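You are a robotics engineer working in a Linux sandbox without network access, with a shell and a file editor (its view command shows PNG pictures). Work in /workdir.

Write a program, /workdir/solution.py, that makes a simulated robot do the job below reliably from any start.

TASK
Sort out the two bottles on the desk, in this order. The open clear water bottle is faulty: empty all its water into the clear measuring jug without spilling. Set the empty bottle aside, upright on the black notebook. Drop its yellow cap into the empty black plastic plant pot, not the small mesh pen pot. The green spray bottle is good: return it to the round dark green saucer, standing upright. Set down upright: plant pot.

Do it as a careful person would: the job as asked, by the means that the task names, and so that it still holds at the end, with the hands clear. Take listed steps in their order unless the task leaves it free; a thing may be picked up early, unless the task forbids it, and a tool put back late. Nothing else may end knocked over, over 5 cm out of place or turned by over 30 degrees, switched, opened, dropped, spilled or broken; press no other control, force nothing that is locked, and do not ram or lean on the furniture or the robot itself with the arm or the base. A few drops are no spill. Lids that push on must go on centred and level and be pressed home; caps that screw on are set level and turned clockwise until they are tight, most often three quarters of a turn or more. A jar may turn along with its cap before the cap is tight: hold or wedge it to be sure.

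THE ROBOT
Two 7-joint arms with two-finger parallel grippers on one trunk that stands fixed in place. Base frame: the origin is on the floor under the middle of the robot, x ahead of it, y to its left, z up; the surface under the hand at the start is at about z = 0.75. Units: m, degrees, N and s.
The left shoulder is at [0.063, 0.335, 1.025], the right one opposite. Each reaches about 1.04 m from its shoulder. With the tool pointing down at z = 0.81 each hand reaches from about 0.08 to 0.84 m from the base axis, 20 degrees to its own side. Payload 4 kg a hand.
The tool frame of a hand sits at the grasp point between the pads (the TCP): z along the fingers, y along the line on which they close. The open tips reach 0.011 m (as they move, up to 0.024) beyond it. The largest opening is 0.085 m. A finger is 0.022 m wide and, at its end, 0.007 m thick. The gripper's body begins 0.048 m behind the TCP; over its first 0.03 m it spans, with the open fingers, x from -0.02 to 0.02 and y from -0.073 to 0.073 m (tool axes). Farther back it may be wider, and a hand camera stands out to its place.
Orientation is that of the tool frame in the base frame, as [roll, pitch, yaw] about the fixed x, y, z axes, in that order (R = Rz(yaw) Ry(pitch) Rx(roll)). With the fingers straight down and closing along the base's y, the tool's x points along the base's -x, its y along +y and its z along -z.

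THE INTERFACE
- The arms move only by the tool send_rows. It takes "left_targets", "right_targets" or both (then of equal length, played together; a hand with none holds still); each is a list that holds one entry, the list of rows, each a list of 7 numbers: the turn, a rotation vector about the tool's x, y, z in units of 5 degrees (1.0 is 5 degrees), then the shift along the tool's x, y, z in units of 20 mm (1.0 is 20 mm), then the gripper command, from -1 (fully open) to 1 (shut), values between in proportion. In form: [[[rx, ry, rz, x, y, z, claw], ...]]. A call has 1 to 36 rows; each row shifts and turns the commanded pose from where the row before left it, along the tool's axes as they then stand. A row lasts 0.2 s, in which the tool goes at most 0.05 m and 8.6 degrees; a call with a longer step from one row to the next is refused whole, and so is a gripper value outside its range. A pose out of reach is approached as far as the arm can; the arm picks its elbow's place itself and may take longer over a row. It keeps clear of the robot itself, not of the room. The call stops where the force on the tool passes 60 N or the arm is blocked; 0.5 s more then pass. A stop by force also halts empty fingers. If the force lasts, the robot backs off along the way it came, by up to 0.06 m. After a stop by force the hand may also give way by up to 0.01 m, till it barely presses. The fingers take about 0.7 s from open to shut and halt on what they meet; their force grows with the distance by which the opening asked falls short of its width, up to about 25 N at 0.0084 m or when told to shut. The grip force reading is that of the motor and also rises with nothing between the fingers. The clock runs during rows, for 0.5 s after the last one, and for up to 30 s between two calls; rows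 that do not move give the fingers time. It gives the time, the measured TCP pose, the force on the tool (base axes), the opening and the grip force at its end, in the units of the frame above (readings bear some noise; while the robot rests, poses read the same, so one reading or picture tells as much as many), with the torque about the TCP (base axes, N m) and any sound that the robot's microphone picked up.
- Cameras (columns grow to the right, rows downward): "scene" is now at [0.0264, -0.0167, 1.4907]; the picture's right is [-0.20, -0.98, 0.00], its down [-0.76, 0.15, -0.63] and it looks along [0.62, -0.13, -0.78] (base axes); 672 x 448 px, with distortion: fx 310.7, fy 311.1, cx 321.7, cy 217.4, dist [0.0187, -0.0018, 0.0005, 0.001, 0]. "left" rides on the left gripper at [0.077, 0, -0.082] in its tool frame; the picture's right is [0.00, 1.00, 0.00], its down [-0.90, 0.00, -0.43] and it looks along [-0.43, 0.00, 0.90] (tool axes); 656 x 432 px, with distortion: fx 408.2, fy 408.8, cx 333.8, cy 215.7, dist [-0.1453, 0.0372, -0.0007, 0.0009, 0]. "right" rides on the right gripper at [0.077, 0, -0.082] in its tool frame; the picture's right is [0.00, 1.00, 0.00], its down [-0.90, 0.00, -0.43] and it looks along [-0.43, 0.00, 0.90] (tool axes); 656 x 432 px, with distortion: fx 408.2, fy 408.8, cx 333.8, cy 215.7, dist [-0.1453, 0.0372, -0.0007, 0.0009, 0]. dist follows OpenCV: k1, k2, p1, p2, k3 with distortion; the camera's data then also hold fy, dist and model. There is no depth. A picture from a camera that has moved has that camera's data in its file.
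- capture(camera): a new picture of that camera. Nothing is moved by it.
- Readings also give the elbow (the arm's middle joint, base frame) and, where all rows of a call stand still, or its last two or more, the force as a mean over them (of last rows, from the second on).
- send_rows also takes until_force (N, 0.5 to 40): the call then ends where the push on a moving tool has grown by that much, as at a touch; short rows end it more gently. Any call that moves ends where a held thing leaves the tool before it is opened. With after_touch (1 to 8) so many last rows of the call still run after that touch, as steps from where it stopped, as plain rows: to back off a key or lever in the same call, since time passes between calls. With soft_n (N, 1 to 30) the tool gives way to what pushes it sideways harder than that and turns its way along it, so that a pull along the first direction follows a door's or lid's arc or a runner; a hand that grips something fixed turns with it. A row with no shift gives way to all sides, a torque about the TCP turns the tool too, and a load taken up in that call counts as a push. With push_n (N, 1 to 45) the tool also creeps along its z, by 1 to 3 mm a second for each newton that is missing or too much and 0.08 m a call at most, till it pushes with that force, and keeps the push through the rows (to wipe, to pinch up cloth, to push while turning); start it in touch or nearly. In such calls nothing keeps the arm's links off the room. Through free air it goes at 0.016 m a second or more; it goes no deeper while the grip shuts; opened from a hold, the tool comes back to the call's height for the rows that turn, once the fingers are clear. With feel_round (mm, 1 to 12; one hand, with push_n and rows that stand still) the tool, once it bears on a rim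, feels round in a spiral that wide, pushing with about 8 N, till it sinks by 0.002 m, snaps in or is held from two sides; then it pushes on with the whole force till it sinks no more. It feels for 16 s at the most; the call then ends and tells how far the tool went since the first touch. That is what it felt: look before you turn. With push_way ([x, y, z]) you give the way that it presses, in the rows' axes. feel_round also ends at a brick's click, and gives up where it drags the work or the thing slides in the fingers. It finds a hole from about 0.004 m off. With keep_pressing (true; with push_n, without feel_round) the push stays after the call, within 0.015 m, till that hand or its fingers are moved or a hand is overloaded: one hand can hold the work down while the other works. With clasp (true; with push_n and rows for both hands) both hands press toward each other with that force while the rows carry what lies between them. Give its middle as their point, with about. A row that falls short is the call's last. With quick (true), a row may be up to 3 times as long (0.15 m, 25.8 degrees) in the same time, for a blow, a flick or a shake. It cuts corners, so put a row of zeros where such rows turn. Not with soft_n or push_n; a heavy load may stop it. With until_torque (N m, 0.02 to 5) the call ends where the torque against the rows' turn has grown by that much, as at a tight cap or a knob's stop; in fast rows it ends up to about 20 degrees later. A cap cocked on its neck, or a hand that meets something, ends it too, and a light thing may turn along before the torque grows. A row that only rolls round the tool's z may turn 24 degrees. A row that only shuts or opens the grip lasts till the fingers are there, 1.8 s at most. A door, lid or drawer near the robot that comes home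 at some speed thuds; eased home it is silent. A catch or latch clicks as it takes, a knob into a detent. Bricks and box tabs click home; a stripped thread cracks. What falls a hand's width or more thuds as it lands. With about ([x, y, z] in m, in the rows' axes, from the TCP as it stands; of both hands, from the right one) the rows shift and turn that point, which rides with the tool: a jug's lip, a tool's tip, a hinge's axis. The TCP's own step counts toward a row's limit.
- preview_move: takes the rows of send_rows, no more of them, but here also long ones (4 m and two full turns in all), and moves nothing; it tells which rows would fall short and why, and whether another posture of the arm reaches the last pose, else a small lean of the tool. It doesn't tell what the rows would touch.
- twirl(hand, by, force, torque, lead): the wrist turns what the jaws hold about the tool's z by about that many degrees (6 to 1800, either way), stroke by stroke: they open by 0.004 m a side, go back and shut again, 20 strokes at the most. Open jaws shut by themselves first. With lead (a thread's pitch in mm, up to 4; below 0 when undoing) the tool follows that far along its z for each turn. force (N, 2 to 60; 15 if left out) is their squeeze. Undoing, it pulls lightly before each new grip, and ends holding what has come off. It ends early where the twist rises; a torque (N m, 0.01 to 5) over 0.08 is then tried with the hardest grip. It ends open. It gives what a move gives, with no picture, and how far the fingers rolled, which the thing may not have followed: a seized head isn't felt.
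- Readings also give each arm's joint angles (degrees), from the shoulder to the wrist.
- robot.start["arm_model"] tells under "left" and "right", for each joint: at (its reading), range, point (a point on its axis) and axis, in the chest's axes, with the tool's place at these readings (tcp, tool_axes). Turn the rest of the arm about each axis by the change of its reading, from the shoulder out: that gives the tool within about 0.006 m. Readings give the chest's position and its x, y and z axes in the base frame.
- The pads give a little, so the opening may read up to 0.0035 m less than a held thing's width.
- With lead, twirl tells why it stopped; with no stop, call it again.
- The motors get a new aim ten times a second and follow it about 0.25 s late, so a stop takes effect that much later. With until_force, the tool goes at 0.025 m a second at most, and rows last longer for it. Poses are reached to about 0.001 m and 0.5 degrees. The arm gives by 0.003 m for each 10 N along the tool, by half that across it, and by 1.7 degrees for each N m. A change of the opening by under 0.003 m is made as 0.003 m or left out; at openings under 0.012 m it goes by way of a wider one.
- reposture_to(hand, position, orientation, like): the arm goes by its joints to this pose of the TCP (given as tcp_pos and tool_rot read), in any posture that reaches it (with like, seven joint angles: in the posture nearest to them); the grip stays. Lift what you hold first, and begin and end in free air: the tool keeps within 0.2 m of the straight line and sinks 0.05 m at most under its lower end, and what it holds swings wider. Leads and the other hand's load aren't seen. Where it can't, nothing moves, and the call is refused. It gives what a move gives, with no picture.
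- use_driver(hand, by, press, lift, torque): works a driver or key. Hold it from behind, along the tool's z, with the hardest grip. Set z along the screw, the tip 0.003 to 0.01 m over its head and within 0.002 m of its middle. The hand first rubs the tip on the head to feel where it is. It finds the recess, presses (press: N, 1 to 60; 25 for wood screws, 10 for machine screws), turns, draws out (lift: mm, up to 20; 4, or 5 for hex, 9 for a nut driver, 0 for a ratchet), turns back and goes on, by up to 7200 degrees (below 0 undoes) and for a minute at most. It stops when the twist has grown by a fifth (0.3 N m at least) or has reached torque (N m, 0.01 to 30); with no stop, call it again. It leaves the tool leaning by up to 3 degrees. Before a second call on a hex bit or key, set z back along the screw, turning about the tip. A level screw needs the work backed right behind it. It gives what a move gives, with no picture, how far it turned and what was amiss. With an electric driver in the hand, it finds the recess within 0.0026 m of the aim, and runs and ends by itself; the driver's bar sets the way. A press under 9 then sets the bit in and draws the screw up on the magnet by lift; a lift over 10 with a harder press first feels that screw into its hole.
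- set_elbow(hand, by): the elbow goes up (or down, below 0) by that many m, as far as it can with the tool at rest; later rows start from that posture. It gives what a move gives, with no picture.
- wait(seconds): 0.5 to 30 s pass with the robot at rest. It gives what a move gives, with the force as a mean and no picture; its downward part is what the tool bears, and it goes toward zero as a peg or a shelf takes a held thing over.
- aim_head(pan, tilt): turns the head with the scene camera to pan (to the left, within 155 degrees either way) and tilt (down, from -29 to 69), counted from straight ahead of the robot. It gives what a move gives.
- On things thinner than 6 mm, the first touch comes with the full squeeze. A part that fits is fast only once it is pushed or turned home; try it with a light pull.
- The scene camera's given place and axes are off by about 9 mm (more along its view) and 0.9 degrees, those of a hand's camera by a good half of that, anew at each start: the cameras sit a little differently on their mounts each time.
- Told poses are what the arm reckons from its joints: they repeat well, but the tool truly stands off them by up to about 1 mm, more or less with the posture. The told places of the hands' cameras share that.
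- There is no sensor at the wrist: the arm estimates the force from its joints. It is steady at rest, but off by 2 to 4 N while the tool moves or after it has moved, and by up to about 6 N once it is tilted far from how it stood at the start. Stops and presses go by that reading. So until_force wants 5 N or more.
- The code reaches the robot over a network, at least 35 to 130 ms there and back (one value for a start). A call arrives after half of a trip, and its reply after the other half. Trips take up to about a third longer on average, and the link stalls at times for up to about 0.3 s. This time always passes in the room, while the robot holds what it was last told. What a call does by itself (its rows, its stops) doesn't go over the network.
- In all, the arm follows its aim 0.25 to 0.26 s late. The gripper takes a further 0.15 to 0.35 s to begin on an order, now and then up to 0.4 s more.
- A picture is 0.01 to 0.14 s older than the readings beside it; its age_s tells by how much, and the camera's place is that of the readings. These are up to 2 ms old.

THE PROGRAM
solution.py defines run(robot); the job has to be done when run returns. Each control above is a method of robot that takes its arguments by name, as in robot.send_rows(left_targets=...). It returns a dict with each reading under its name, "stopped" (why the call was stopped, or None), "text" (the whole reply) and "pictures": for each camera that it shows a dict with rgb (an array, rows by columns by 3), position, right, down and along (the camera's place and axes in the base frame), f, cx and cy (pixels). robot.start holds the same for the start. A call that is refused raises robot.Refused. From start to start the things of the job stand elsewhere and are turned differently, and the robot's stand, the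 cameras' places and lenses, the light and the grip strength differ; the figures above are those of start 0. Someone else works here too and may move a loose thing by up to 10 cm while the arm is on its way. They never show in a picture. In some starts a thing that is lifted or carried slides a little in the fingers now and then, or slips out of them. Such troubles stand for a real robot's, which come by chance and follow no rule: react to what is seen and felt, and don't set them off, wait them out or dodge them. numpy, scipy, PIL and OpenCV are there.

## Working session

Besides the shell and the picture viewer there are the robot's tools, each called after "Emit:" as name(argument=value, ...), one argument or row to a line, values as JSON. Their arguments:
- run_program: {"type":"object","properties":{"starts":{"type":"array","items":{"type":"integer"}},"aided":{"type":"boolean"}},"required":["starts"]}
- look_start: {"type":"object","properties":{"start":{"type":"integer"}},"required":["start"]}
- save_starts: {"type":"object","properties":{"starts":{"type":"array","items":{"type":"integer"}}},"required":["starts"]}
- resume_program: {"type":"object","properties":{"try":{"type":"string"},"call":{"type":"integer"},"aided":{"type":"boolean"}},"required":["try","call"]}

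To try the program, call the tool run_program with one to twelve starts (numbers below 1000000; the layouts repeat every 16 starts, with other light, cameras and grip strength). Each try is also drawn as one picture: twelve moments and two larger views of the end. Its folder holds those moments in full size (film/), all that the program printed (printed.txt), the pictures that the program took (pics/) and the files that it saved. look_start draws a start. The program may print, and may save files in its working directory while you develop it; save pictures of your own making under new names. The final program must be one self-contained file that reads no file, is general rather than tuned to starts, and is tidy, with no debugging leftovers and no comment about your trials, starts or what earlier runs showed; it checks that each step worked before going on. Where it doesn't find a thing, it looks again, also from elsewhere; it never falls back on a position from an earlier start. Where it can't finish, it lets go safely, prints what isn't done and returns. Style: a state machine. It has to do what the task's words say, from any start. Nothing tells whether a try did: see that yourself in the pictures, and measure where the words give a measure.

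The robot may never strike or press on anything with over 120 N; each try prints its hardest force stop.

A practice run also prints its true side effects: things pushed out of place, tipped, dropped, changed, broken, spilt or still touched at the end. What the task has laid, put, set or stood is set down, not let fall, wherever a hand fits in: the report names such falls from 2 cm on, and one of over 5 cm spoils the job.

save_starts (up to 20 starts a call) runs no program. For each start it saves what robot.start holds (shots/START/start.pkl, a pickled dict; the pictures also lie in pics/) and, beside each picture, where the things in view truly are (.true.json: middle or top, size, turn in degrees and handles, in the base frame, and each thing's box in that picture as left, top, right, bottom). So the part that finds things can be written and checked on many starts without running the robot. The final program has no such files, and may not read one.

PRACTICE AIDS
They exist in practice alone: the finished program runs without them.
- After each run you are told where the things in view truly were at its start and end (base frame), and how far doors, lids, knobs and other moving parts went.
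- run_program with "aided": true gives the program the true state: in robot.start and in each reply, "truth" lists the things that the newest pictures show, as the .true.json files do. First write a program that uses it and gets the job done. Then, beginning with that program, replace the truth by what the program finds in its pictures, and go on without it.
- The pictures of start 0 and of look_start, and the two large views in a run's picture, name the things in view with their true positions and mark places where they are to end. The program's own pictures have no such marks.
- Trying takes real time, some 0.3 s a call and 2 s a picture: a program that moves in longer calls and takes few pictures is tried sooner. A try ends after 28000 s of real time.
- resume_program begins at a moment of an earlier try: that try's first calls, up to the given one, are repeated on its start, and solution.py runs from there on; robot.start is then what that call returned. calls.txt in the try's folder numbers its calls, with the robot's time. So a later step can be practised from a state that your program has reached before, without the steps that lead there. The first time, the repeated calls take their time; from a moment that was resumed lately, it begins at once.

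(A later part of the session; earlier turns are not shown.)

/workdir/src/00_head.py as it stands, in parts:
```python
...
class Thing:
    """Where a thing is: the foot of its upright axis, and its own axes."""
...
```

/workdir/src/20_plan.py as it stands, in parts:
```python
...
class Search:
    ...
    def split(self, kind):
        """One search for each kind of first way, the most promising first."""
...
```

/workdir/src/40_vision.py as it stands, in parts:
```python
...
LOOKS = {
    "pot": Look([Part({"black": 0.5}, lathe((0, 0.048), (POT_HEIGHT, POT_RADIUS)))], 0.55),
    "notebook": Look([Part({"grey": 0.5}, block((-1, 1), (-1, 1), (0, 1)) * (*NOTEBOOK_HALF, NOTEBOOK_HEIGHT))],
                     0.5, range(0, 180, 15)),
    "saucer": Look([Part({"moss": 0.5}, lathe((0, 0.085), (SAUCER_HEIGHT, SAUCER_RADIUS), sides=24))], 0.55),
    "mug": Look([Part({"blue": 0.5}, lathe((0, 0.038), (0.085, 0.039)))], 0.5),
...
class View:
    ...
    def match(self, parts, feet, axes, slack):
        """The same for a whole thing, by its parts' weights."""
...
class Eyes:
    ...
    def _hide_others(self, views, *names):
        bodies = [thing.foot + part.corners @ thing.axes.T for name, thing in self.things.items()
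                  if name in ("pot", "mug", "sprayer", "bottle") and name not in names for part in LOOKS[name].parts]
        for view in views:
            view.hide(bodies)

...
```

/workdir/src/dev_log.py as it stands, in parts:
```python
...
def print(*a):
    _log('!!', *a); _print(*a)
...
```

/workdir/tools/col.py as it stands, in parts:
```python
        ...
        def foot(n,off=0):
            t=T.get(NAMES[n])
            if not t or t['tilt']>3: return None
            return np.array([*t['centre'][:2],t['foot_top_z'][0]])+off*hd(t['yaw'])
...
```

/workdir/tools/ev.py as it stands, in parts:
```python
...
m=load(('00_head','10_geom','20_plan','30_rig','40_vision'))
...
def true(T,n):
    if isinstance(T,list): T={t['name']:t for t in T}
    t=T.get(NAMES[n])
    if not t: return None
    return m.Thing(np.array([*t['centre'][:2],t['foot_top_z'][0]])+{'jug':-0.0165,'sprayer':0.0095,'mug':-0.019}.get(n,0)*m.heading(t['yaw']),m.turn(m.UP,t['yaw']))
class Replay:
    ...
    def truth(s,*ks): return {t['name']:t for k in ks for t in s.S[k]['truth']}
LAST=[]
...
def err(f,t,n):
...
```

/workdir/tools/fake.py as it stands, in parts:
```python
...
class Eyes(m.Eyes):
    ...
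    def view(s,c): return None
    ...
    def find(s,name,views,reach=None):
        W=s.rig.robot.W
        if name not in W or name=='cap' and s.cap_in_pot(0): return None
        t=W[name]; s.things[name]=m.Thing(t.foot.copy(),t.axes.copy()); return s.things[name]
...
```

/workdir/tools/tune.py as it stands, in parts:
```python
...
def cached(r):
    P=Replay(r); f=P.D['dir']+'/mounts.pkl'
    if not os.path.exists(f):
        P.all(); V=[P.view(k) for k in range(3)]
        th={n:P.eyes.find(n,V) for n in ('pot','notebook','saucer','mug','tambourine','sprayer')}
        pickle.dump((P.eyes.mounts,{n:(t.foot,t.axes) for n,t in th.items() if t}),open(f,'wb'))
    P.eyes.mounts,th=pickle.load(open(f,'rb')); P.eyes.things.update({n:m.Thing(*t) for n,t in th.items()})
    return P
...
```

```bash
cd /workdir && cat src/dev_log.py tools/build.sh tools/brief.py tools/data.py tools/ev.py tools/tune.py tools/pv.py tools/ch.py tools/fake.py
```

```text
# ---- development hooks
import pickle as _pickle, time as _time
_LOG = open('log.txt', 'w')
_SHOTS = []
_NAMES = dict(bottle='water bottle', jug='water jug', notebook='song notebook', pot='plastic plant pot', sprayer='plant mister', saucer='plant saucer', cap='lid', mug='mug', tambourine='tambourine')
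_STATE = ['start']; _JOB = [None]; _SCORES = []
_print = print
def _log(*a): _print(*a, file=_LOG, flush=True)
def print(*a):
    _log('!!', *a); _print(*a)
class _Spy:
    def __init__(self, robot):
        self._r = robot; self.start = robot.start; self.Refused = robot.Refused; self.last = robot.start; self.n = 0; self.truth = {t['name']: t for t in robot.start.get('truth', [])}
    def __getattr__(self, name):
        def call(**a):
            self.n += 1
            try:
                r = getattr(self._r, name)(**a)
            except self._r.Refused as e:
                _log('#', self.n, name, 'REFUSED', e); raise
            for t in (r.get('truth', []) or []) if name == 'capture' else []:
                o = self.truth.get(t['name'])
                if o and 'key' not in t['name'] and 'trigger' not in t['name'] and (np.abs(np.subtract(o['centre'], t['centre'])).max() > 0.0025 or o.get('tilt') != t.get('tilt')):
                    rel = ''
                    for h, hold in _JOB[0].holds.items():
                        if hold and _NAMES[hold.name] == t['name']:
                            p, R = _JOB[0].rig.pose(h); rel = 'inhand %s tilt %.0f' % ((1000 * (R.T @ (t['centre'] - p) - hold.foot - t['size'][2] / 2 * hold.axes[:, 2])).round(0), angle_between(R @ hold.axes[:, 2], UP))
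                    _log('  CHANGE', t['name'], o['centre'], '->', t['centre'], 'tilt', t.get('tilt'), 'yaw', t.get('yaw'), rel)
                self.truth[t['name']] = t
            if name == 'capture':
                c = a['camera']
                _SHOTS.append(dict(n=self.n, camera=c, truth=r.get('truth'), state=_STATE[0], holds={k: v and (v.name, v.foot, v.axes, v.gap) for k, v in _JOB[0].holds.items()},
                                   things={k: (v.foot, v.axes) for k, v in _JOB[0].things.items()},
                                   pic={k: v for k, v in r['pictures'][c].items() if k != 'rgb'},
                                   readings={k: v for k, v in self.last.items() if k not in ('pictures', 'truth', 'text')}))
                _pickle.dump(dict(start={k: v for k, v in self.start.items() if k != 'pictures'}, shots=_SHOTS), open('shots.pkl', 'wb'))
                _log('#', self.n, 'capture', c, 'shot', len(_SHOTS) - 1)
            elif 't' in r:
                self.last = r
                h = a.get('hand') or ('left' if 'left_targets' in a else 'right')
                known = ('left_', 'right_', 'chest', 'head pan', 'truth', 'pictures', 'text', 'stopped')
                extra = {k: v for k, v in r.items() if k != 't' and not k.startswith(known) and 'allow a turn' not in k}
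                _log('#', self.n, name, h, len(a[h + '_targets'][0]) if name == 'send_rows' else '', 't', r['t'], r[h + '_tcp_pos'], np.round(r[h + '_joint angles']).astype(int),
                      'gap', r[h + '_finger_gap'], r[h + '_gripper_force'], 'F', r[h + '_ft_force'], (r['stopped'] or '')[:150], extra or '')
            return r
        return call
_climb = climb
def climb(*a, **k):
    r = _climb(*a, **k); _SCORES.append(r); return r
def _hook(obj, name, after):
    f = getattr(obj, name)
    def g(*a, **k):
        _SCORES.clear(); r = f(*a, **k); after(r, *a); return r
    setattr(obj, name, g)
def run(robot):
    np.set_printoptions(precision=3, suppress=True, linewidth=200)
    spy = _Spy(robot); job = _JOB[0] = Job(spy); t0 = _time.time()
    for name in [n for n in dir(Job) if n.startswith(('survey', 'take_', 'pour', 'stand_', 'drop_', 'recover', 'give_up', 'shift_'))]:
        def wrap(f, name=name):
            def g(*a, **k):
                _STATE[0] = name; _log('== state', name, round(_time.time() - t0)); return f(*a, **k)
            return g
        setattr(job, name, wrap(getattr(job, name)))
    def found(f, name, views, *a):
        t, e = spy.truth.get(_NAMES[name]), ''
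        if f is not None:
            e = '%s yaw %d%s' % (f.foot, bearing(f.axes[:, 0]), '' if f.upright else ' FALLEN %d' % bearing(f.axes[:, 2]))
            if t:
                c = f.at(t['size'][2] / 2) - {'jug': -0.0165, 'sprayer': 0.0095, 'mug': -0.019}.get(name, 0) * (heading(t['yaw']) if f.upright else f.axes[:, 0])
                e += ' err %s' % (1000 * (c - t['centre'])).round(0)
                if name in ('jug', 'sprayer'): e += ' dyaw %d' % ((bearing(f.axes[:, 0]) - t['yaw'] + 180) % 360 - 180)
        _log('  find', name, len(views), '/'.join('%.2f' % s for _, s in _SCORES), e or 'NONE')
    _hook(job.eyes, 'find', found)
    _hook(job.eyes, 'as_held', lambda r, hold, *a: _log('  as_held', hold.name, _SCORES, 'CHANGED' if r is not hold else ''))
    _hook(job.eyes, 'cap_in_pot', lambda r, *a: _log('  cap_in_pot', r, _SCORES))
    _hook(job, 'plan_take', lambda p, *a: _log('  plan', [w.label for w, _ in p.story[0]], 'ease %.2f' % p.ease[0]))
    _hook(job, 'plan_stand', lambda p, *a: _log('  plan_stand', [w.label for w, _ in p.story[0]], 'ease %.2f' % p.ease[0]))
    job.run()
    _log('real', round(_time.time() - t0), 'mounts', job.eyes.mounts)
#!/bin/bash
# build.sh [dev]
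cd /workdir
python3 - "$1" <<'PY'
import sys,glob
parts=[open(f).read().strip('\n') for f in sorted(glob.glob('src/[0-9]*.py'))]
if sys.argv[1]=='dev': parts.append(open('src/dev_log.py').read())
open('solution.py','w').write('\n\n\n'.join(parts)+'\n')
PY
"""brief.py RUNGLOB: the notable lines of the logs"""
import sys,glob,re
for d in sorted(glob.glob('/workdir/runs/'+sys.argv[1]+'*')):
    L=open(d+'/log.txt').read().splitlines(); print('=====',d.split('/')[-1],L[-1][:9]); state=''; lo={}
    for l in L:
        if l.startswith('== state'): state=l.split()[2]; continue
        f=re.match(r'  find (\w+) (\d+) ([\d./-]+) (.*)',l)
        if f:
            e=re.search(r'err \[(.*?)\]',l); err=max(abs(float(x)) for x in e.group(1).split()) if e else 0
            sc=float(f.group(3).split('/')[0]); k=f.group(1)+('' if state=='survey' else '*'); lo[k]=min(lo.get(k,9),sc)
            y=re.search(r'dyaw (-?\d+)',l)
            if 'NONE' in l or 'FALLEN' in l or err>7 or y and abs(int(y.group(1)))>12: print('  ',state,l.strip()[:130])
        elif l.startswith('!!') or 'REFUSED' in l or 'CHANGED' in l or 'left the tool' in l or 'False [' in l or 'heard' in l and state!='drop_cap': print('  ',state,l.strip()[-170:])
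        elif 'CHANGE' in l:
            h=re.search(r'tilt (\d+) yaw \S+ inhand \[(.*?)\] tilt (\d+)',l)
            if h and (max(abs(float(x)) for x in h.group(2).split())>4.5+2*('mister' in l) or abs(int(h.group(1))-int(h.group(3)))>2): print('  ',state,l.strip())
            elif not h and not (state in('survey','drop_cap') and any(w in l for w in('bottle','lid','mister'))): print('  ',state,l.strip())
        elif l.startswith('  plan [') and float(l.split()[-1])<0.6: print('  ',l.strip())
    print('   low',' '.join('%s %d'%(k[:4]+'*'*k.endswith('*'),100*v) for k,v in lo.items()))
import pickle,glob,cv2,numpy as np,os
def shots(run):
    d=run if os.path.isdir(run) else '/workdir/runs/'+run
    D=pickle.load(open(d+'/shots.pkl','rb'))
    fs=sorted((f for f in glob.glob(d+'/pics/*.png') if not os.path.basename(f).startswith('000')),key=lambda f:int(os.path.basename(f).split('_')[0]))
    fs=fs[len(fs)-len(D['shots']):] if len(fs)>len(D['shots']) else fs
    D['shots']=D['shots'][:len(fs)]
    for s,f in zip(D['shots'],fs):
        assert s['camera'] in f,(s['camera'],f)
        s['file']=f
    D['dir']=d
    return D
def sheet(ims,out,cols=3,w=520):
    ims=[cv2.resize(i,(w,int(w*0.66)),interpolation=cv2.INTER_AREA if i.shape[1]>w else cv2.INTER_CUBIC) for i in ims]
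    while len(ims)%cols: ims.append(ims[0]*0)
    cv2.imwrite(out,np.vstack([np.hstack(ims[i:i+cols]) for i in range(0,len(ims),cols)]),[1,90])
if __name__=='__main__':
    import sys
    ims=[]
    for spec in sys.argv[1].split('+'):
        run,ns=spec.split(':'); D=shots(run); ns=list(map(int,ns.split(',')))
        for k,s in enumerate(D['shots']):
            if k in ns:
                i=cv2.imread(s['file']); cv2.putText(i,f"{run} {k} {s['camera']} {s['state']}",(5,20),0,0.6,(0,255,255),2); ims.append(i)
    sheet(ims,'/workdir/view/b.jpg',int(sys.argv[2]) if len(sys.argv)>2 else 3,int(sys.argv[3]) if len(sys.argv)>3 else 520)
import sys,time; sys.path.insert(0,'tools')
from vl import *
m=load(('00_head','10_geom','20_plan','30_rig','40_vision'))
np.set_printoptions(precision=2,suppress=True,linewidth=200)
def startpic(D,c):
    j=json.load(open(D['dir']+f'/pics/000_{c}.json')); j['rgb']=cv2.imread(D['dir']+f'/pics/000_{c}.png')[:,:,::-1].copy(); return j
class R:
    def __init__(s,D): s.start=dict(D['start'],pictures={c:startpic(D,c) for c in ('scene','left','right')})
def true(T,n):
    if isinstance(T,list): T={t['name']:t for t in T}
    t=T.get(NAMES[n])
    if not t: return None
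    return m.Thing(np.array([*t['centre'][:2],t['foot_top_z'][0]])+{'jug':-0.0165,'sprayer':0.0095,'mug':-0.019}.get(n,0)*m.heading(t['yaw']),m.turn(m.UP,t['yaw']))
class Replay:
    """Eyes on recorded pictures."""
    def __init__(s,run):
        s.D=shots(run); s.S=s.D['shots']; s.rig=m.Rig(R(s.D)); s.eyes=m.Eyes(s.rig); s.queue=[]
        s.rig.picture=lambda c:pic(s.queue.pop(0))
    def view(s,k):
        s.rig.readings=s.S[k]['readings']; s.queue=[s.S[k]]; return s.eyes.view(s.S[k]['camera'])
    def all(s,k=0):
        s.rig.readings=s.S[k]['readings']; s.queue=s.S[k:k+3]; return s.eyes.all_views()
    def truth(s,*ks): return {t['name']:t for k in ks for t in s.S[k]['truth']}
LAST=[]
_fit=m.fit
def fit(*a,**k):
    r=_fit(*a,**k); LAST.append(r[1]); return r
m.fit=fit
def err(f,t,n):
    sc='/'.join('%.2f'%x for x in LAST); LAST.clear()
    if f is None: return 'NONE '+sc
    if t is None: return '? '+sc
    d=1000*(f.foot-t.foot); y=''
    dy=m.bearing(f.axes[:,0])-m.bearing(t.axes[:,0])
    if n=='sprayer': y=' y%+d'%((dy+180)%360-180)
    if n=='notebook': y=' y%+d'%((dy+90)%180-90)
    return '%+d,%+d %s%s%s'%(d[0],d[1],sc,y,'' if f.upright else ' FALLEN')
if __name__=='__main__':
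    for r in sys.argv[1:] or RUNS[1:]:
        t0=time.time(); P=Replay(r); V=P.all(); T=P.truth(0,1,2); LAST.clear()
        print(r,'cal %.1fs'%(time.time()-t0),*[(e*[1000,1000,1000,1,1,1]).round(1) for e in P.eyes.mounts.values()])
        print('  ',' | '.join(n[:4]+' '+err(P.eyes.find(n,V),true(T,n),n) for n in m.LOOKS),'%.1fs'%(time.time()-t0))
"""true against best false scores. tune.py NAME 'look expr' ... ; env RUNS"""
import sys; sys.path.insert(0,'tools')
from ev import *
from ev import _fit
def cached(r):
    P=Replay(r); f=P.D['dir']+'/mounts.pkl'
    if not os.path.exists(f):
        P.all(); V=[P.view(k) for k in range(3)]
        th={n:P.eyes.find(n,V) for n in ('pot','notebook','saucer','mug','tambourine','sprayer')}
        pickle.dump((P.eyes.mounts,{n:(t.foot,t.axes) for n,t in th.items() if t}),open(f,'wb'))
    P.eyes.mounts,th=pickle.load(open(f,'rb')); P.eyes.things.update({n:m.Thing(*t) for n,t in th.items()})
    return P
def scores(P,n,L,V,T,fallen=False):
    P.eyes._hide_others(V,n)
    f,s=_fit(L,V,m.around(T.foot,0.007),m.level(T.foot[2])) if T else (None,0)
    if T:
        for v in V:
            c=v.cover.copy(); v.hide([T.foot+p.corners@T.axes.T for p in m.LOOKS[n].parts[:1]]+[T.foot+m.lathe((0,.035),(.22,.03))]*(n=='bottle')); v.cover=np.minimum(c,np.where(np.isfinite(v.cover),0.01,np.inf)).astype(np.float32)
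    ln=P.eyes._taken_places(n); g,z=_fit(L,V,m.DESK_AREA,m.level(.75),leanings=ln)
    zf=_fit(L,V,m.DESK_AREA,m.level(.75),fallen=True,leanings=ln)[1] if fallen else 0
    return s,z,zf,(1000*np.linalg.norm(f.foot-T.foot) if T else 0),g
if __name__=='__main__':
    n=sys.argv[1]; runs=os.environ.get('RUNS','').split() or RUNS[1:]
    data=[]
    for r in runs:
        P=cached(r); T=P.truth(0,1,2)
        for o in ('bottle','jug'): P.eyes.things[o]=true(T,o)
        data.append((P,[P.view(k) for k in range(3)],true(T,n)))
    for ex in sys.argv[2:]:
        L=eval(ex,m.__dict__); print(ex[:200])
        R=np.array([[scores(P,n,L,W,T,n=='bottle' and len(W)==3)[:4] for W in (V,V[:1],V[1:2],V[2:])] for P,V,T in data])
        for j,w in enumerate(('all','scene','left','right')):
            print('  %5s true'%w,(100*R[:,j,0]).round().astype(int),'false',(100*R[:,j,1]).round().astype(int),*(['fallen',(100*R[:,j,2]).round().astype(int),'err',R[:,j,3].round().astype(int)] if j==0 else []))
"""per view, per part scores at the per-view best pose near truth: pv.py NAME ks runs"""
import sys; sys.path.insert(0,'tools')
from ev import *
n=sys.argv[1]; ks=list(map(int,sys.argv[2].split(',')))
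for r in sys.argv[3:]:
    P=Replay(r); P.all(); V=[P.view(k) for k in ks]; T=true(P.truth(*range(max(ks)+1)),n); L=m.LOOKS[n]; out=[]
    for v in V:
        v.hide([])
        f,s=_f=m.fit(L,[v],m.around(T.foot,0.013),m.level(T.foot[2]))
        ps=[v.match([p],f.foot[None],f.axes[None],m.FINE)[:,0] for p in L.parts]
        out.append('%.2f (%+d,%+d) '%(s,*(1000*(f.foot-T.foot))[:2])+' '.join('%.2f'%(e/max(w,.01)) for e,w in ps))
    print(r,'%.2f |'%m.fit(L,V,m.around(T.foot,0.013),m.level(T.foot[2]))[1],' | '.join(out))
"""channel crops: ch.py NAME run:k ..."""
import sys; sys.path.insert(0,'tools')
from ev import *
ims=[]; n=sys.argv[1]
for spec in sys.argv[2:]:
    r,k=spec.split(':'); k=int(k); P=Replay(r)
    J=true(P.truth(*range(max(3,k+1))),n)
    p=pic(P.S[k]); c,d=proj(p,J.at(0.1 if n=='bottle' else .075)); s=p['f']*0.135/d
    M=np.array([[100/s,0,100-c[0]*100/s],[0,100/s,100-c[1]*100/s]])
    W=lambda a:cv2.warpAffine(a,M,(200,200),flags=cv2.INTER_LINEAR)
    i=W(p['rgb'][:,:,::-1].copy()); cv2.putText(i,f"{r[4:]} {k} {P.S[k]['camera']}",(2,12),0,0.4,(0,255,255),1); ims.append(i)
    red, green, blue = cv2.split(np.log(cv2.GaussianBlur(p['rgb'].astype(np.float32), (0, 0), 0.7) + 4))
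    red, blue = red - green, blue - green
    warmth = 0.57 * (red - 0.08) - 0.82 * (blue + 0.19); verdure = -0.82 * (red - 0.08) - 0.57 * (blue + 0.19)
    for a,g in ((-red,3),(verdure,4),(-warmth,2.5)):
        a=W(a); a=(a-np.median(a))*g*(1 if n=='bottle' else 2)+.4
        ims.append(cv2.cvtColor(np.clip(a*255,0,255).astype(np.uint8),cv2.COLOR_GRAY2BGR))
while len(ims)%8: ims.append(ims[0]*0)
cv2.imwrite('view/b.jpg',np.vstack([np.hstack(ims[i:i+8]) for i in range(0,len(ims),8)]),[1,93])
"""kinematic stand-in for the robot with true things, to debug planning offline.  fake.py MODE N..."""
import sys,pickle,os,time,glob; sys.path.insert(0,'/workdir/tools')
import numpy as np
from scipy.spatial.transform import Rotation as Rot
from tr import truth
import vl
m=vl.load([os.path.basename(f)[:-3] for f in sorted(glob.glob('/workdir/src/[0-9]*.py'))])
def world(n):
    T=truth(n); W={}
    for k,name in vl.NAMES.items():
        t=T.get(name)
        if t: W[k]=m.Thing(np.array([*t['centre'][:2],.75])+{'jug':-0.0165,'sprayer':0.0095,'mug':-0.019}.get(k,0)*m.heading(t['yaw']),m.turn(m.UP,t['yaw']))
    W.setdefault('cap',m.Thing(np.array([.62,.42,.75])))
    W.setdefault('mug',m.Thing(W['notebook'].foot+[0,-.2,0]))
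    return W
RAD=dict(bottle=.04,jug=.09,notebook=.11,pot=.07,sprayer=.05,saucer=.1,cap=.02,mug=.06,tambourine=.105)
class Fake:
    class Refused(Exception): pass
    def __init__(s,n,mode):
        s.rng=np.random.default_rng(n); n%=16
        s.start=pickle.load(open(f'/workdir/shots/{n}/start.pkl','rb')); s.W=world(n); s.mode=mode
        s.st={k:v for k,v in s.start.items() if k!='pictures'}; s.st['stopped']=None
        s.arm={h:m.ArmModel(s.start['arm_model'][h],np.array(s.start['chest position'])) for h in('left','right')}
        s.q={h:np.radians(s.start[h+'_joint angles']) for h in s.arm}; s.held={}; s.rows=0; s.log=[]; s.claw={h:-1 for h in s.arm}
        if mode=='move':
            for k in ('bottle','jug','notebook','pot','sprayer','saucer','cap'):
                if s.rng.random()<.4:
                    for _ in range(50):
                        f=s.W[k].foot+s.rng.uniform(.05,.1)*m.heading(s.rng.uniform(0,360))
                        if .43+RAD[k]*.7<f[0]<.9-RAD[k]*.5 and all(m.apart(f,t.foot)>RAD[k]+RAD[j] for j,t in s.W.items() if j!=k): s.W[k].foot=f; break
    def pose(s,h):
        p,R,_,_=s.arm[h].forward(s.q[h][None]); return p[0],R[0]
    def out(s,stopped=None):
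        for h in s.arm:
            p,R=s.pose(h); s.st[h+'_tcp_pos']=p.round(4).tolist(); s.st[h+'_tool_rot']=Rot.from_matrix(R).as_euler('xyz',degrees=True).tolist(); s.st[h+'_joint angles']=np.degrees(s.q[h]).tolist()
            if h in s.held: s.W[s.held[h].name]=s.held[h].thing((p,R))
        return dict(s.st,stopped=stopped)
    def send_rows(s,left_targets=None,right_targets=None,until_force=None,**k):
        h='left' if left_targets else 'right'; p,R=s.pose(h)
        for r in (left_targets or right_targets)[0]:
            assert np.linalg.norm(r[3:6])<=2.5 and np.linalg.norm(r[:3])<=1.72,r
            p=p+R@np.array(r[3:6])*0.02; R=R@Rot.from_rotvec(np.array(r[:3])*5,degrees=True).as_matrix()
            s.q[h]=s.arm[h].follow(s.q[h][None],p,R,4)[0][0]; s.st['t']+=0.2
            if r[6]!=s.claw[h]:
                s.claw[h]=r[6]; s.st[h+'_finger_gap']=0.0425*(1-r[6]); s.out()
                was=s.held.pop(h,None)
                if r[6]==1:
                    for k in ('bottle','cap','sprayer'):
                        H=m.Hold.of(k,s.W[k],(p,R),dict(bottle=.0615,cap=.0315,sprayer=.024 if s.W[k].upright else .028)[k])
                        if np.linalg.norm(H.balls()[:,:3],axis=1).min()<.035: s.held[h]=H; s.st[h+'_finger_gap']=H.gap; s.rows=0
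            if h in s.held:
                H=s.held[h]; t=H.thing((p,R)); s.rows+=1
                if until_force and t.foot[2]<s.eyes.support(t.foot[None])[0]: return s.out('touch')
                if s.mode==H.name and not until_force and ('pour' in s.job.done or H.name!='bottle'):
                  s.cnt=getattr(s,'cnt',0)+1; s.when=getattr(s,'when',s.rng.integers(3,14))
                  if s.cnt==s.when:
                    del s.held[h]; s.st[h+'_finger_gap']=0.
                    for _ in range(200):
                        yaw=s.rng.uniform(0,360); f=t.foot+s.rng.normal(size=3)*.05; f[2]=.75+m.LOOKS[H.name].girth
                        T=m.Thing(f,Rot.from_euler('ZYZ',[yaw,90,s.rng.choice([90,-90])],degrees=True).as_matrix() if H.name!='cap' else np.eye(3))
                        if all(.46<T.at(z)[0]<.88 and all(m.apart(T.at(z),o.foot)>.035+RAD[j] for j,o in s.W.items() if j not in (H.name,'saucer','notebook','cap')) for z in (0,.07,.14,.21)): break
                    s.W[H.name]=T; s.log.append('drop %s yaw %d'%(f[:2].round(2),yaw)); return s.out('left the tool')
        return s.out()
    def reposture_to(s,hand,like,**k): s.st['t']+=2.5; s.q[hand]=np.radians(like); return s.out()
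    def aim_head(s,**k): return s.out()
    def wait(s,**k): return s.out()
class Eyes(m.Eyes):
    def __init__(s,rig): s.rig=rig; s.things={}; s.hunch=np.array([.6,.3,.75]); rig.robot.eyes=s
    def view(s,c): return None
    def all_views(s): return []
    def find(s,name,views,reach=None):
        W=s.rig.robot.W
        if name not in W or name=='cap' and s.cap_in_pot(0): return None
        t=W[name]; s.things[name]=m.Thing(t.foot.copy(),t.axes.copy()); return s.things[name]
    def cap_in_pot(s,v): W=s.rig.robot.W; return m.apart(W['cap'].foot,W['pot'].foot)<.04
    def as_held(s,hold,pose,views): return hold
m.Eyes=Eyes
if __name__=='__main__':
    for n in map(int,sys.argv[2:]):
        F=Fake(n,sys.argv[1]); t0=time.time(); job=F.job=m.Job(F); m.print=lambda *a:F.log.append('!!'+' '.join(map(str,a)))
        pt=job.plan_take
        def plan(name):
            p=pt(name); F.log.append('%s %s %.2f'%(name[:3],' '.join(str(w.label).replace(' ','') for w,_ in (p.story[0][0],p.story[0][3])),p.ease[0])); return p
        job.plan_take=plan; job.run()
        print(n,'t%d cpu%d'%(F.st['t'],time.time()-t0),' | '.join(F.log),flush=True)
```

```bash
cd /workdir && for r in 008_start23 008_start25 008_start28 008_start30; do echo == $r; grep -n -m 6 -B5 "find notebook 3" runs/$r/log.txt | grep -E "capture|notebook" | sed -n 1,14p | cut -c1-140; done
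```

```text
== 008_start23
6-# 5 capture scene shot 0
7-# 6 capture left shot 1
8-# 7 capture right shot 2
10:  find notebook 3 0.89 [0.729 0.288 0.75 ] yaw 85 err [-3. -3.  0.]
69-# 45 capture left shot 10
70-# 46 capture scene shot 11
72:  find notebook 3 0.45 NONE
78-# 49 capture scene shot 12
79-# 50 capture left shot 13
80-# 51 capture right shot 14
82:  find notebook 3 0.41 NONE
89:  find notebook 3 0.41 NONE
114-# 70 capture left shot 18
115-# 71 capture scene shot 19
== 008_start25
7-# 6 capture scene shot 0
8-# 7 capture left shot 1
9-# 8 capture right shot 2
11:  find notebook 3 0.81 [0.862 0.23  0.75 ] yaw 170 err [ 2. -0.  0.]
62-# 38 capture left shot 10
63-# 39 capture scene shot 11
65:  find notebook 3 0.54 [0.851 0.169 0.75 ] yaw -7 err [ -9. -61.   0.]
71-# 42 capture scene shot 12
72-# 43 capture left shot 13
73-# 44 capture right shot 14
75:  find notebook 3 0.44 NONE
82:  find notebook 3 0.43 NONE
98-# 56 capture left shot 17
99-# 57 capture scene shot 18
== 008_start28
6-# 5 capture scene shot 0
7-# 6 capture left shot 1
8-# 7 capture right shot 2
10:  find notebook 3 0.89 [0.825 0.196 0.75 ] yaw 6 err [ 2. -0.  0.]
60-# 37 capture right shot 9
62-# 39 capture left shot 10
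63-# 40 capture scene shot 11
65:  find notebook 3 0.51 [0.855 0.229 0.75 ] yaw 97 err [32. 33.  0.]
71-# 43 capture scene shot 12
72-# 44 capture left shot 13
73-# 45 capture right shot 14
75:  find notebook 3 0.56 [0.852 0.231 0.75 ] yaw 100 err [29. 35.  0.]
95-# 56 capture left shot 16
96-# 57 capture scene shot 17
== 008_start30
7-# 6 capture scene shot 0
8-# 7 capture left shot 1
9-# 8 capture right shot 2
11:  find notebook 3 0.96 [0.743 0.205 0.75 ] yaw 10 err [ 3. -0.  0.]
63-# 37 capture right shot 10
65-# 39 capture left shot 11
66-# 40 capture scene shot 12
68:  find notebook 3 0.62 [0.752 0.145 0.75 ] yaw -169 err [ 12. -60.   0.]
74-# 43 capture scene shot 13
75-# 44 capture left shot 14
76-# 45 capture right shot 15
78:  find notebook 3 0.57 [0.748 0.16  0.75 ] yaw 9 err [  8. -45.   0.]
94-# 52 capture left shot 17
95-# 53 capture scene shot 18
```

```bash
cd /workdir && python3 tools/data.py 008_start23:9,10,11+008_start28:9,10,11+008_start30:10,11,12 3 560
```

```text
(no output)
```

View /workdir/view/b.jpg

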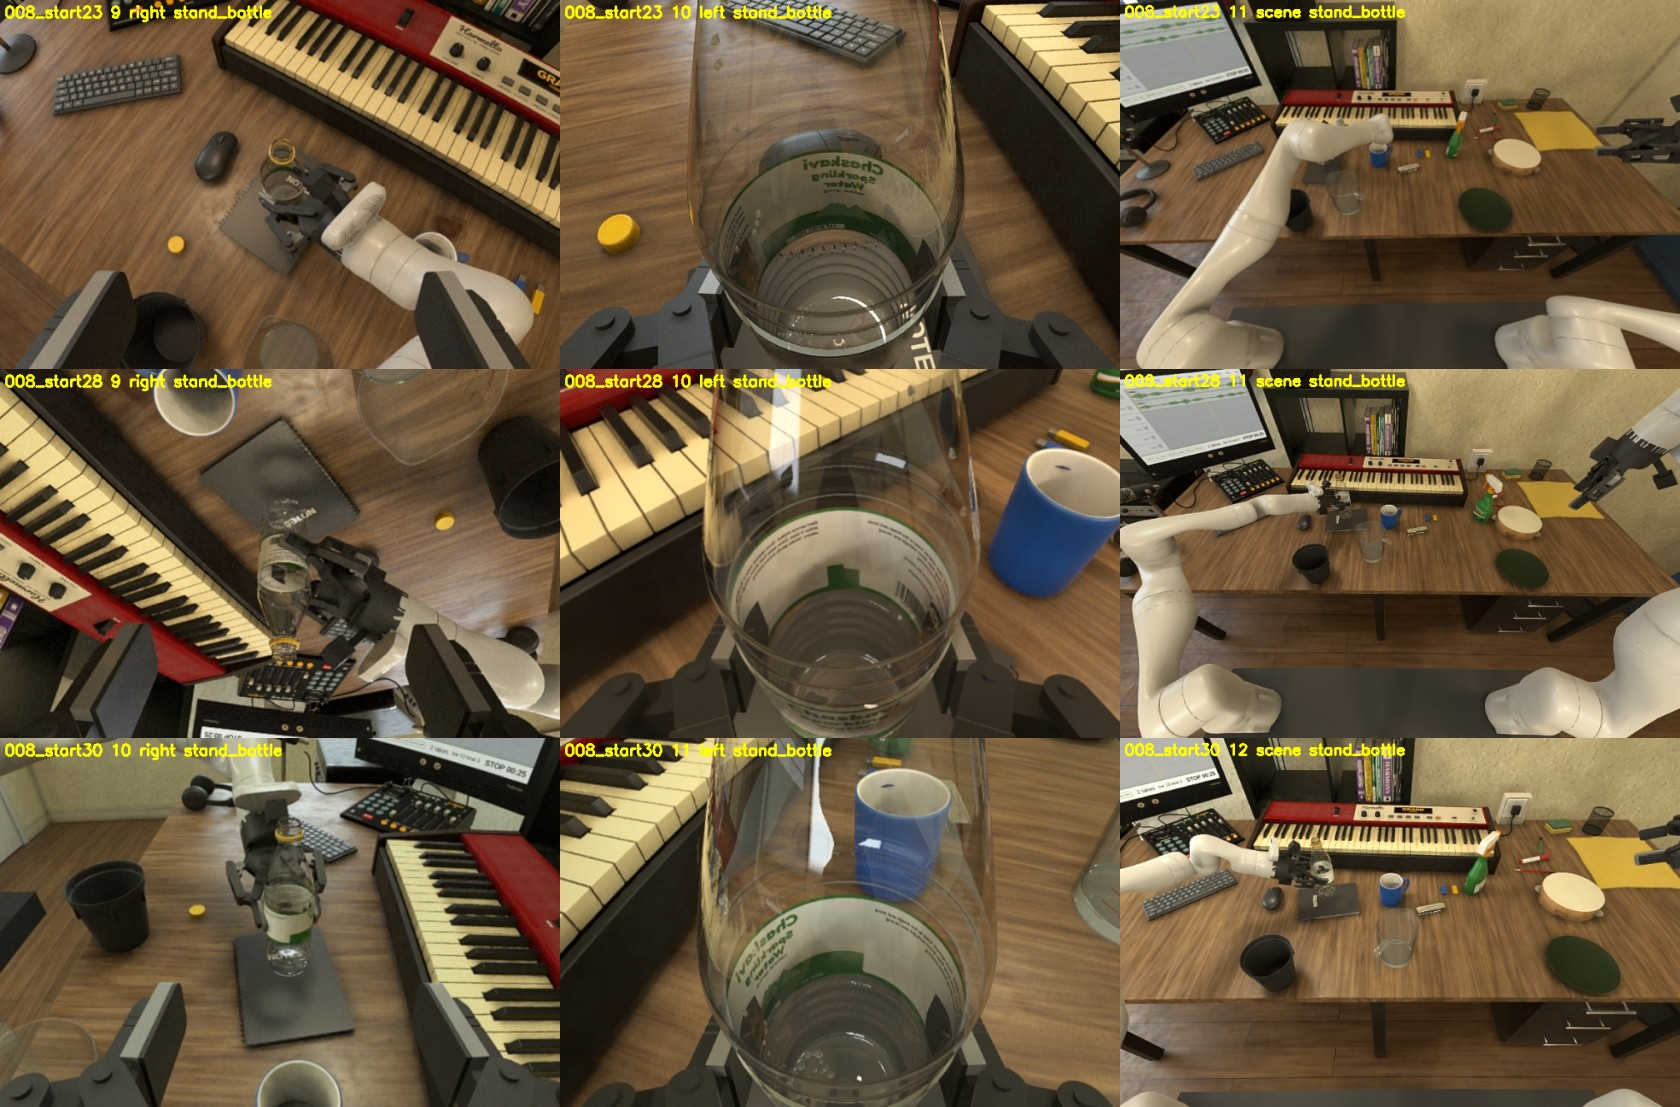

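```bash
cd /workdir && cat > tools/nb.py <<'EOF'
"""per view scores of a thing in a watch: nb.py NAME run:k,k,k ..."""
import sys; sys.path.insert(0,'tools')
from tune import *
n=sys.argv[1]
for spec in sys.argv[2:]:
    r,ks=spec.split(':'); ks=list(map(int,ks.split(',')))
    P=cached(r); S=P.S[ks[-1]]
    P.eyes.things.update({k:m.Thing(*v) for k,v in S['things'].items()})
    T=true(P.truth(*range(max(ks)+1)),n); V=[P.view(k) for k in ks]; out=[]
    for W in [[v] for v in V]+[V,V[::2]]:
        P.eyes.things[n]=T; LAST.clear(); P.eyes._hide_others(W,n)
        e=[v.match(m.LOOKS[n].parts,T.foot[None],T.axes[None],m.FINE)[:,0] for v in W][0]
        f=P.eyes.find(n,W,0.16); out.append(('ev%.2f seen%.2f '%tuple(e) if len(W)==1 else '')+err(f,T,n))
    print(r,' | '.join(out))
EOF
python3 tools/nb.py notebook 008_start23:9,10,11 008_start25:9,10,11 008_start28:9,10,11 008_start30:10,11,12; grep -n -E "capture|find|state" runs/008_start21/log.txt | sed -n 14,40p | cut -c1-120
```

```text
008_start23 ev0.33 seen0.47 +0,-1 0.51 y+2 | ev0.09 seen0.17 NONE 0.39 | ev0.38 seen0.42 NONE 0.44 | -13,-1 0.63 y+1 | +0,-2 0.69 y+2
008_start25 ev0.53 seen0.82 +0,+8 0.79 y+0 | ev0.06 seen0.12 NONE 0.40 | ev0.27 seen0.35 NONE 0.32 | +0,+7 0.83 y+0 | +1,+6 0.84 y+1
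008_start28 ev0.58 seen0.93 +5,+5 0.79 y+0 | ev0.04 seen0.10 NONE 0.44 | ev0.75 seen0.82 +0,+1 0.63 y+0 | -1,+4 0.85 y+0 | +4,+5 0.91 y+0
008_start30 ev0.59 seen0.97 +0,+3 0.80 y+0 | ev0.05 seen0.12 NONE 0.42 | ev0.75 seen0.80 +3,+1 0.69 y-1 | +0,+3 0.88 y+1 | +0,+3 0.94 y+0
19:== state take_bottle 38
25:# 12 capture left shot 3
26:  find bottle 1 0.81 [ 0.57  -0.226  0.75 ] yaw 3 err [1. 1. 1.]
28:# 14 capture left shot 4
29:  find bottle 1 0.86 [ 0.571 -0.227  0.75 ] yaw 20 err [ 2. -0.  1.]
33:== state pour 88
38:# 20 capture right shot 5
40:# 22 capture left shot 6
41:# 23 capture scene shot 7
43:  find jug 3 0.30 NONE
45:== state recover 115
47:== state survey 120
49:# 26 capture scene shot 8
51:# 27 capture left shot 9
53:# 28 capture right shot 10
54:  find pot 3 0.50 NONE
55:  find notebook 3 0.77 [0.718 0.301 0.75 ] yaw -5 err [ 4. -2.  0.]
56:  find saucer 3 0.91 [ 0.499 -0.568  0.75 ] yaw 31 err [-0.  2. -1.]
57:  find mug 3 0.52 [0.753 0.091 0.75 ] yaw 3 err [2. 4. 0.]
58:  find tambourine 3 0.96 [ 0.753 -0.538  0.75 ] yaw 7 err [-2.  3.  0.]
59:  find sprayer 3 0.84 [ 0.672 -0.34   0.75 ] yaw 35 err [-0.  1.  1.] dyaw 0
60:  find jug 3 0.48 NONE
61:  find cap 3 0.57/0.74/0.31 NONE
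62:  find pot 3 0.50 NONE
67:# 32 capture right shot 11
71:  find pot 4 1.01 [0.469 0.356 0.75 ] yaw 12 err [0. 0. 0.]
72:  find jug 3 0.48 NONE
```

```bash
cd /workdir && python3 tools/nb.py jug 008_start21:5,6,7 008_start23:5,6,7 008_start25:5,6,7 008_start27:5,6,7 008_start28:5,6,7 008_start30:6,7,8; python3 tools/data.py 008_start21:5,6,7,8,9,10+008_start23:5,7+008_start28:5 3 560
```

```text
008_start21 ev0.01 seen0.04 NONE 0.28 | ev0.06 seen0.24 NONE 0.27 | ev0.00 seen0.00 NONE 0.30 | NONE 0.31 | NONE 0.29
008_start23 ev0.44 seen0.79 +0,+1 0.59 | ev0.00 seen0.01 NONE 0.35 | ev0.52 seen0.92 -3,+1 0.59 | +0,+1 0.73 | +0,+1 0.73
008_start25 ev0.49 seen1.00 -2,+0 0.63 | ev0.06 seen0.18 NONE 0.36 | ev0.82 seen1.00 +0,+0 0.75 | +0,+0 0.73 | +0,+0 0.78
008_start27 ev0.43 seen1.00 -1,-1 0.61 | ev0.02 seen0.04 NONE 0.30 | ev0.41 seen0.50 -2,-5 0.51 | -1,-1 0.71 | -1,-1 0.71
008_start28 ev0.38 seen1.00 -2,+2 0.59 | ev0.01 seen0.02 NONE 0.25 | ev0.72 seen1.00 +0,+0 0.63 | -1,+2 0.72 | -2,+2 0.72
008_start30 ev0.36 seen1.00 -3,+1 0.70 | ev0.00 seen0.06 NONE 0.31 | ev0.52 seen0.97 -2,+0 0.51 | -3,+1 0.75 | -3,+0 0.75
```

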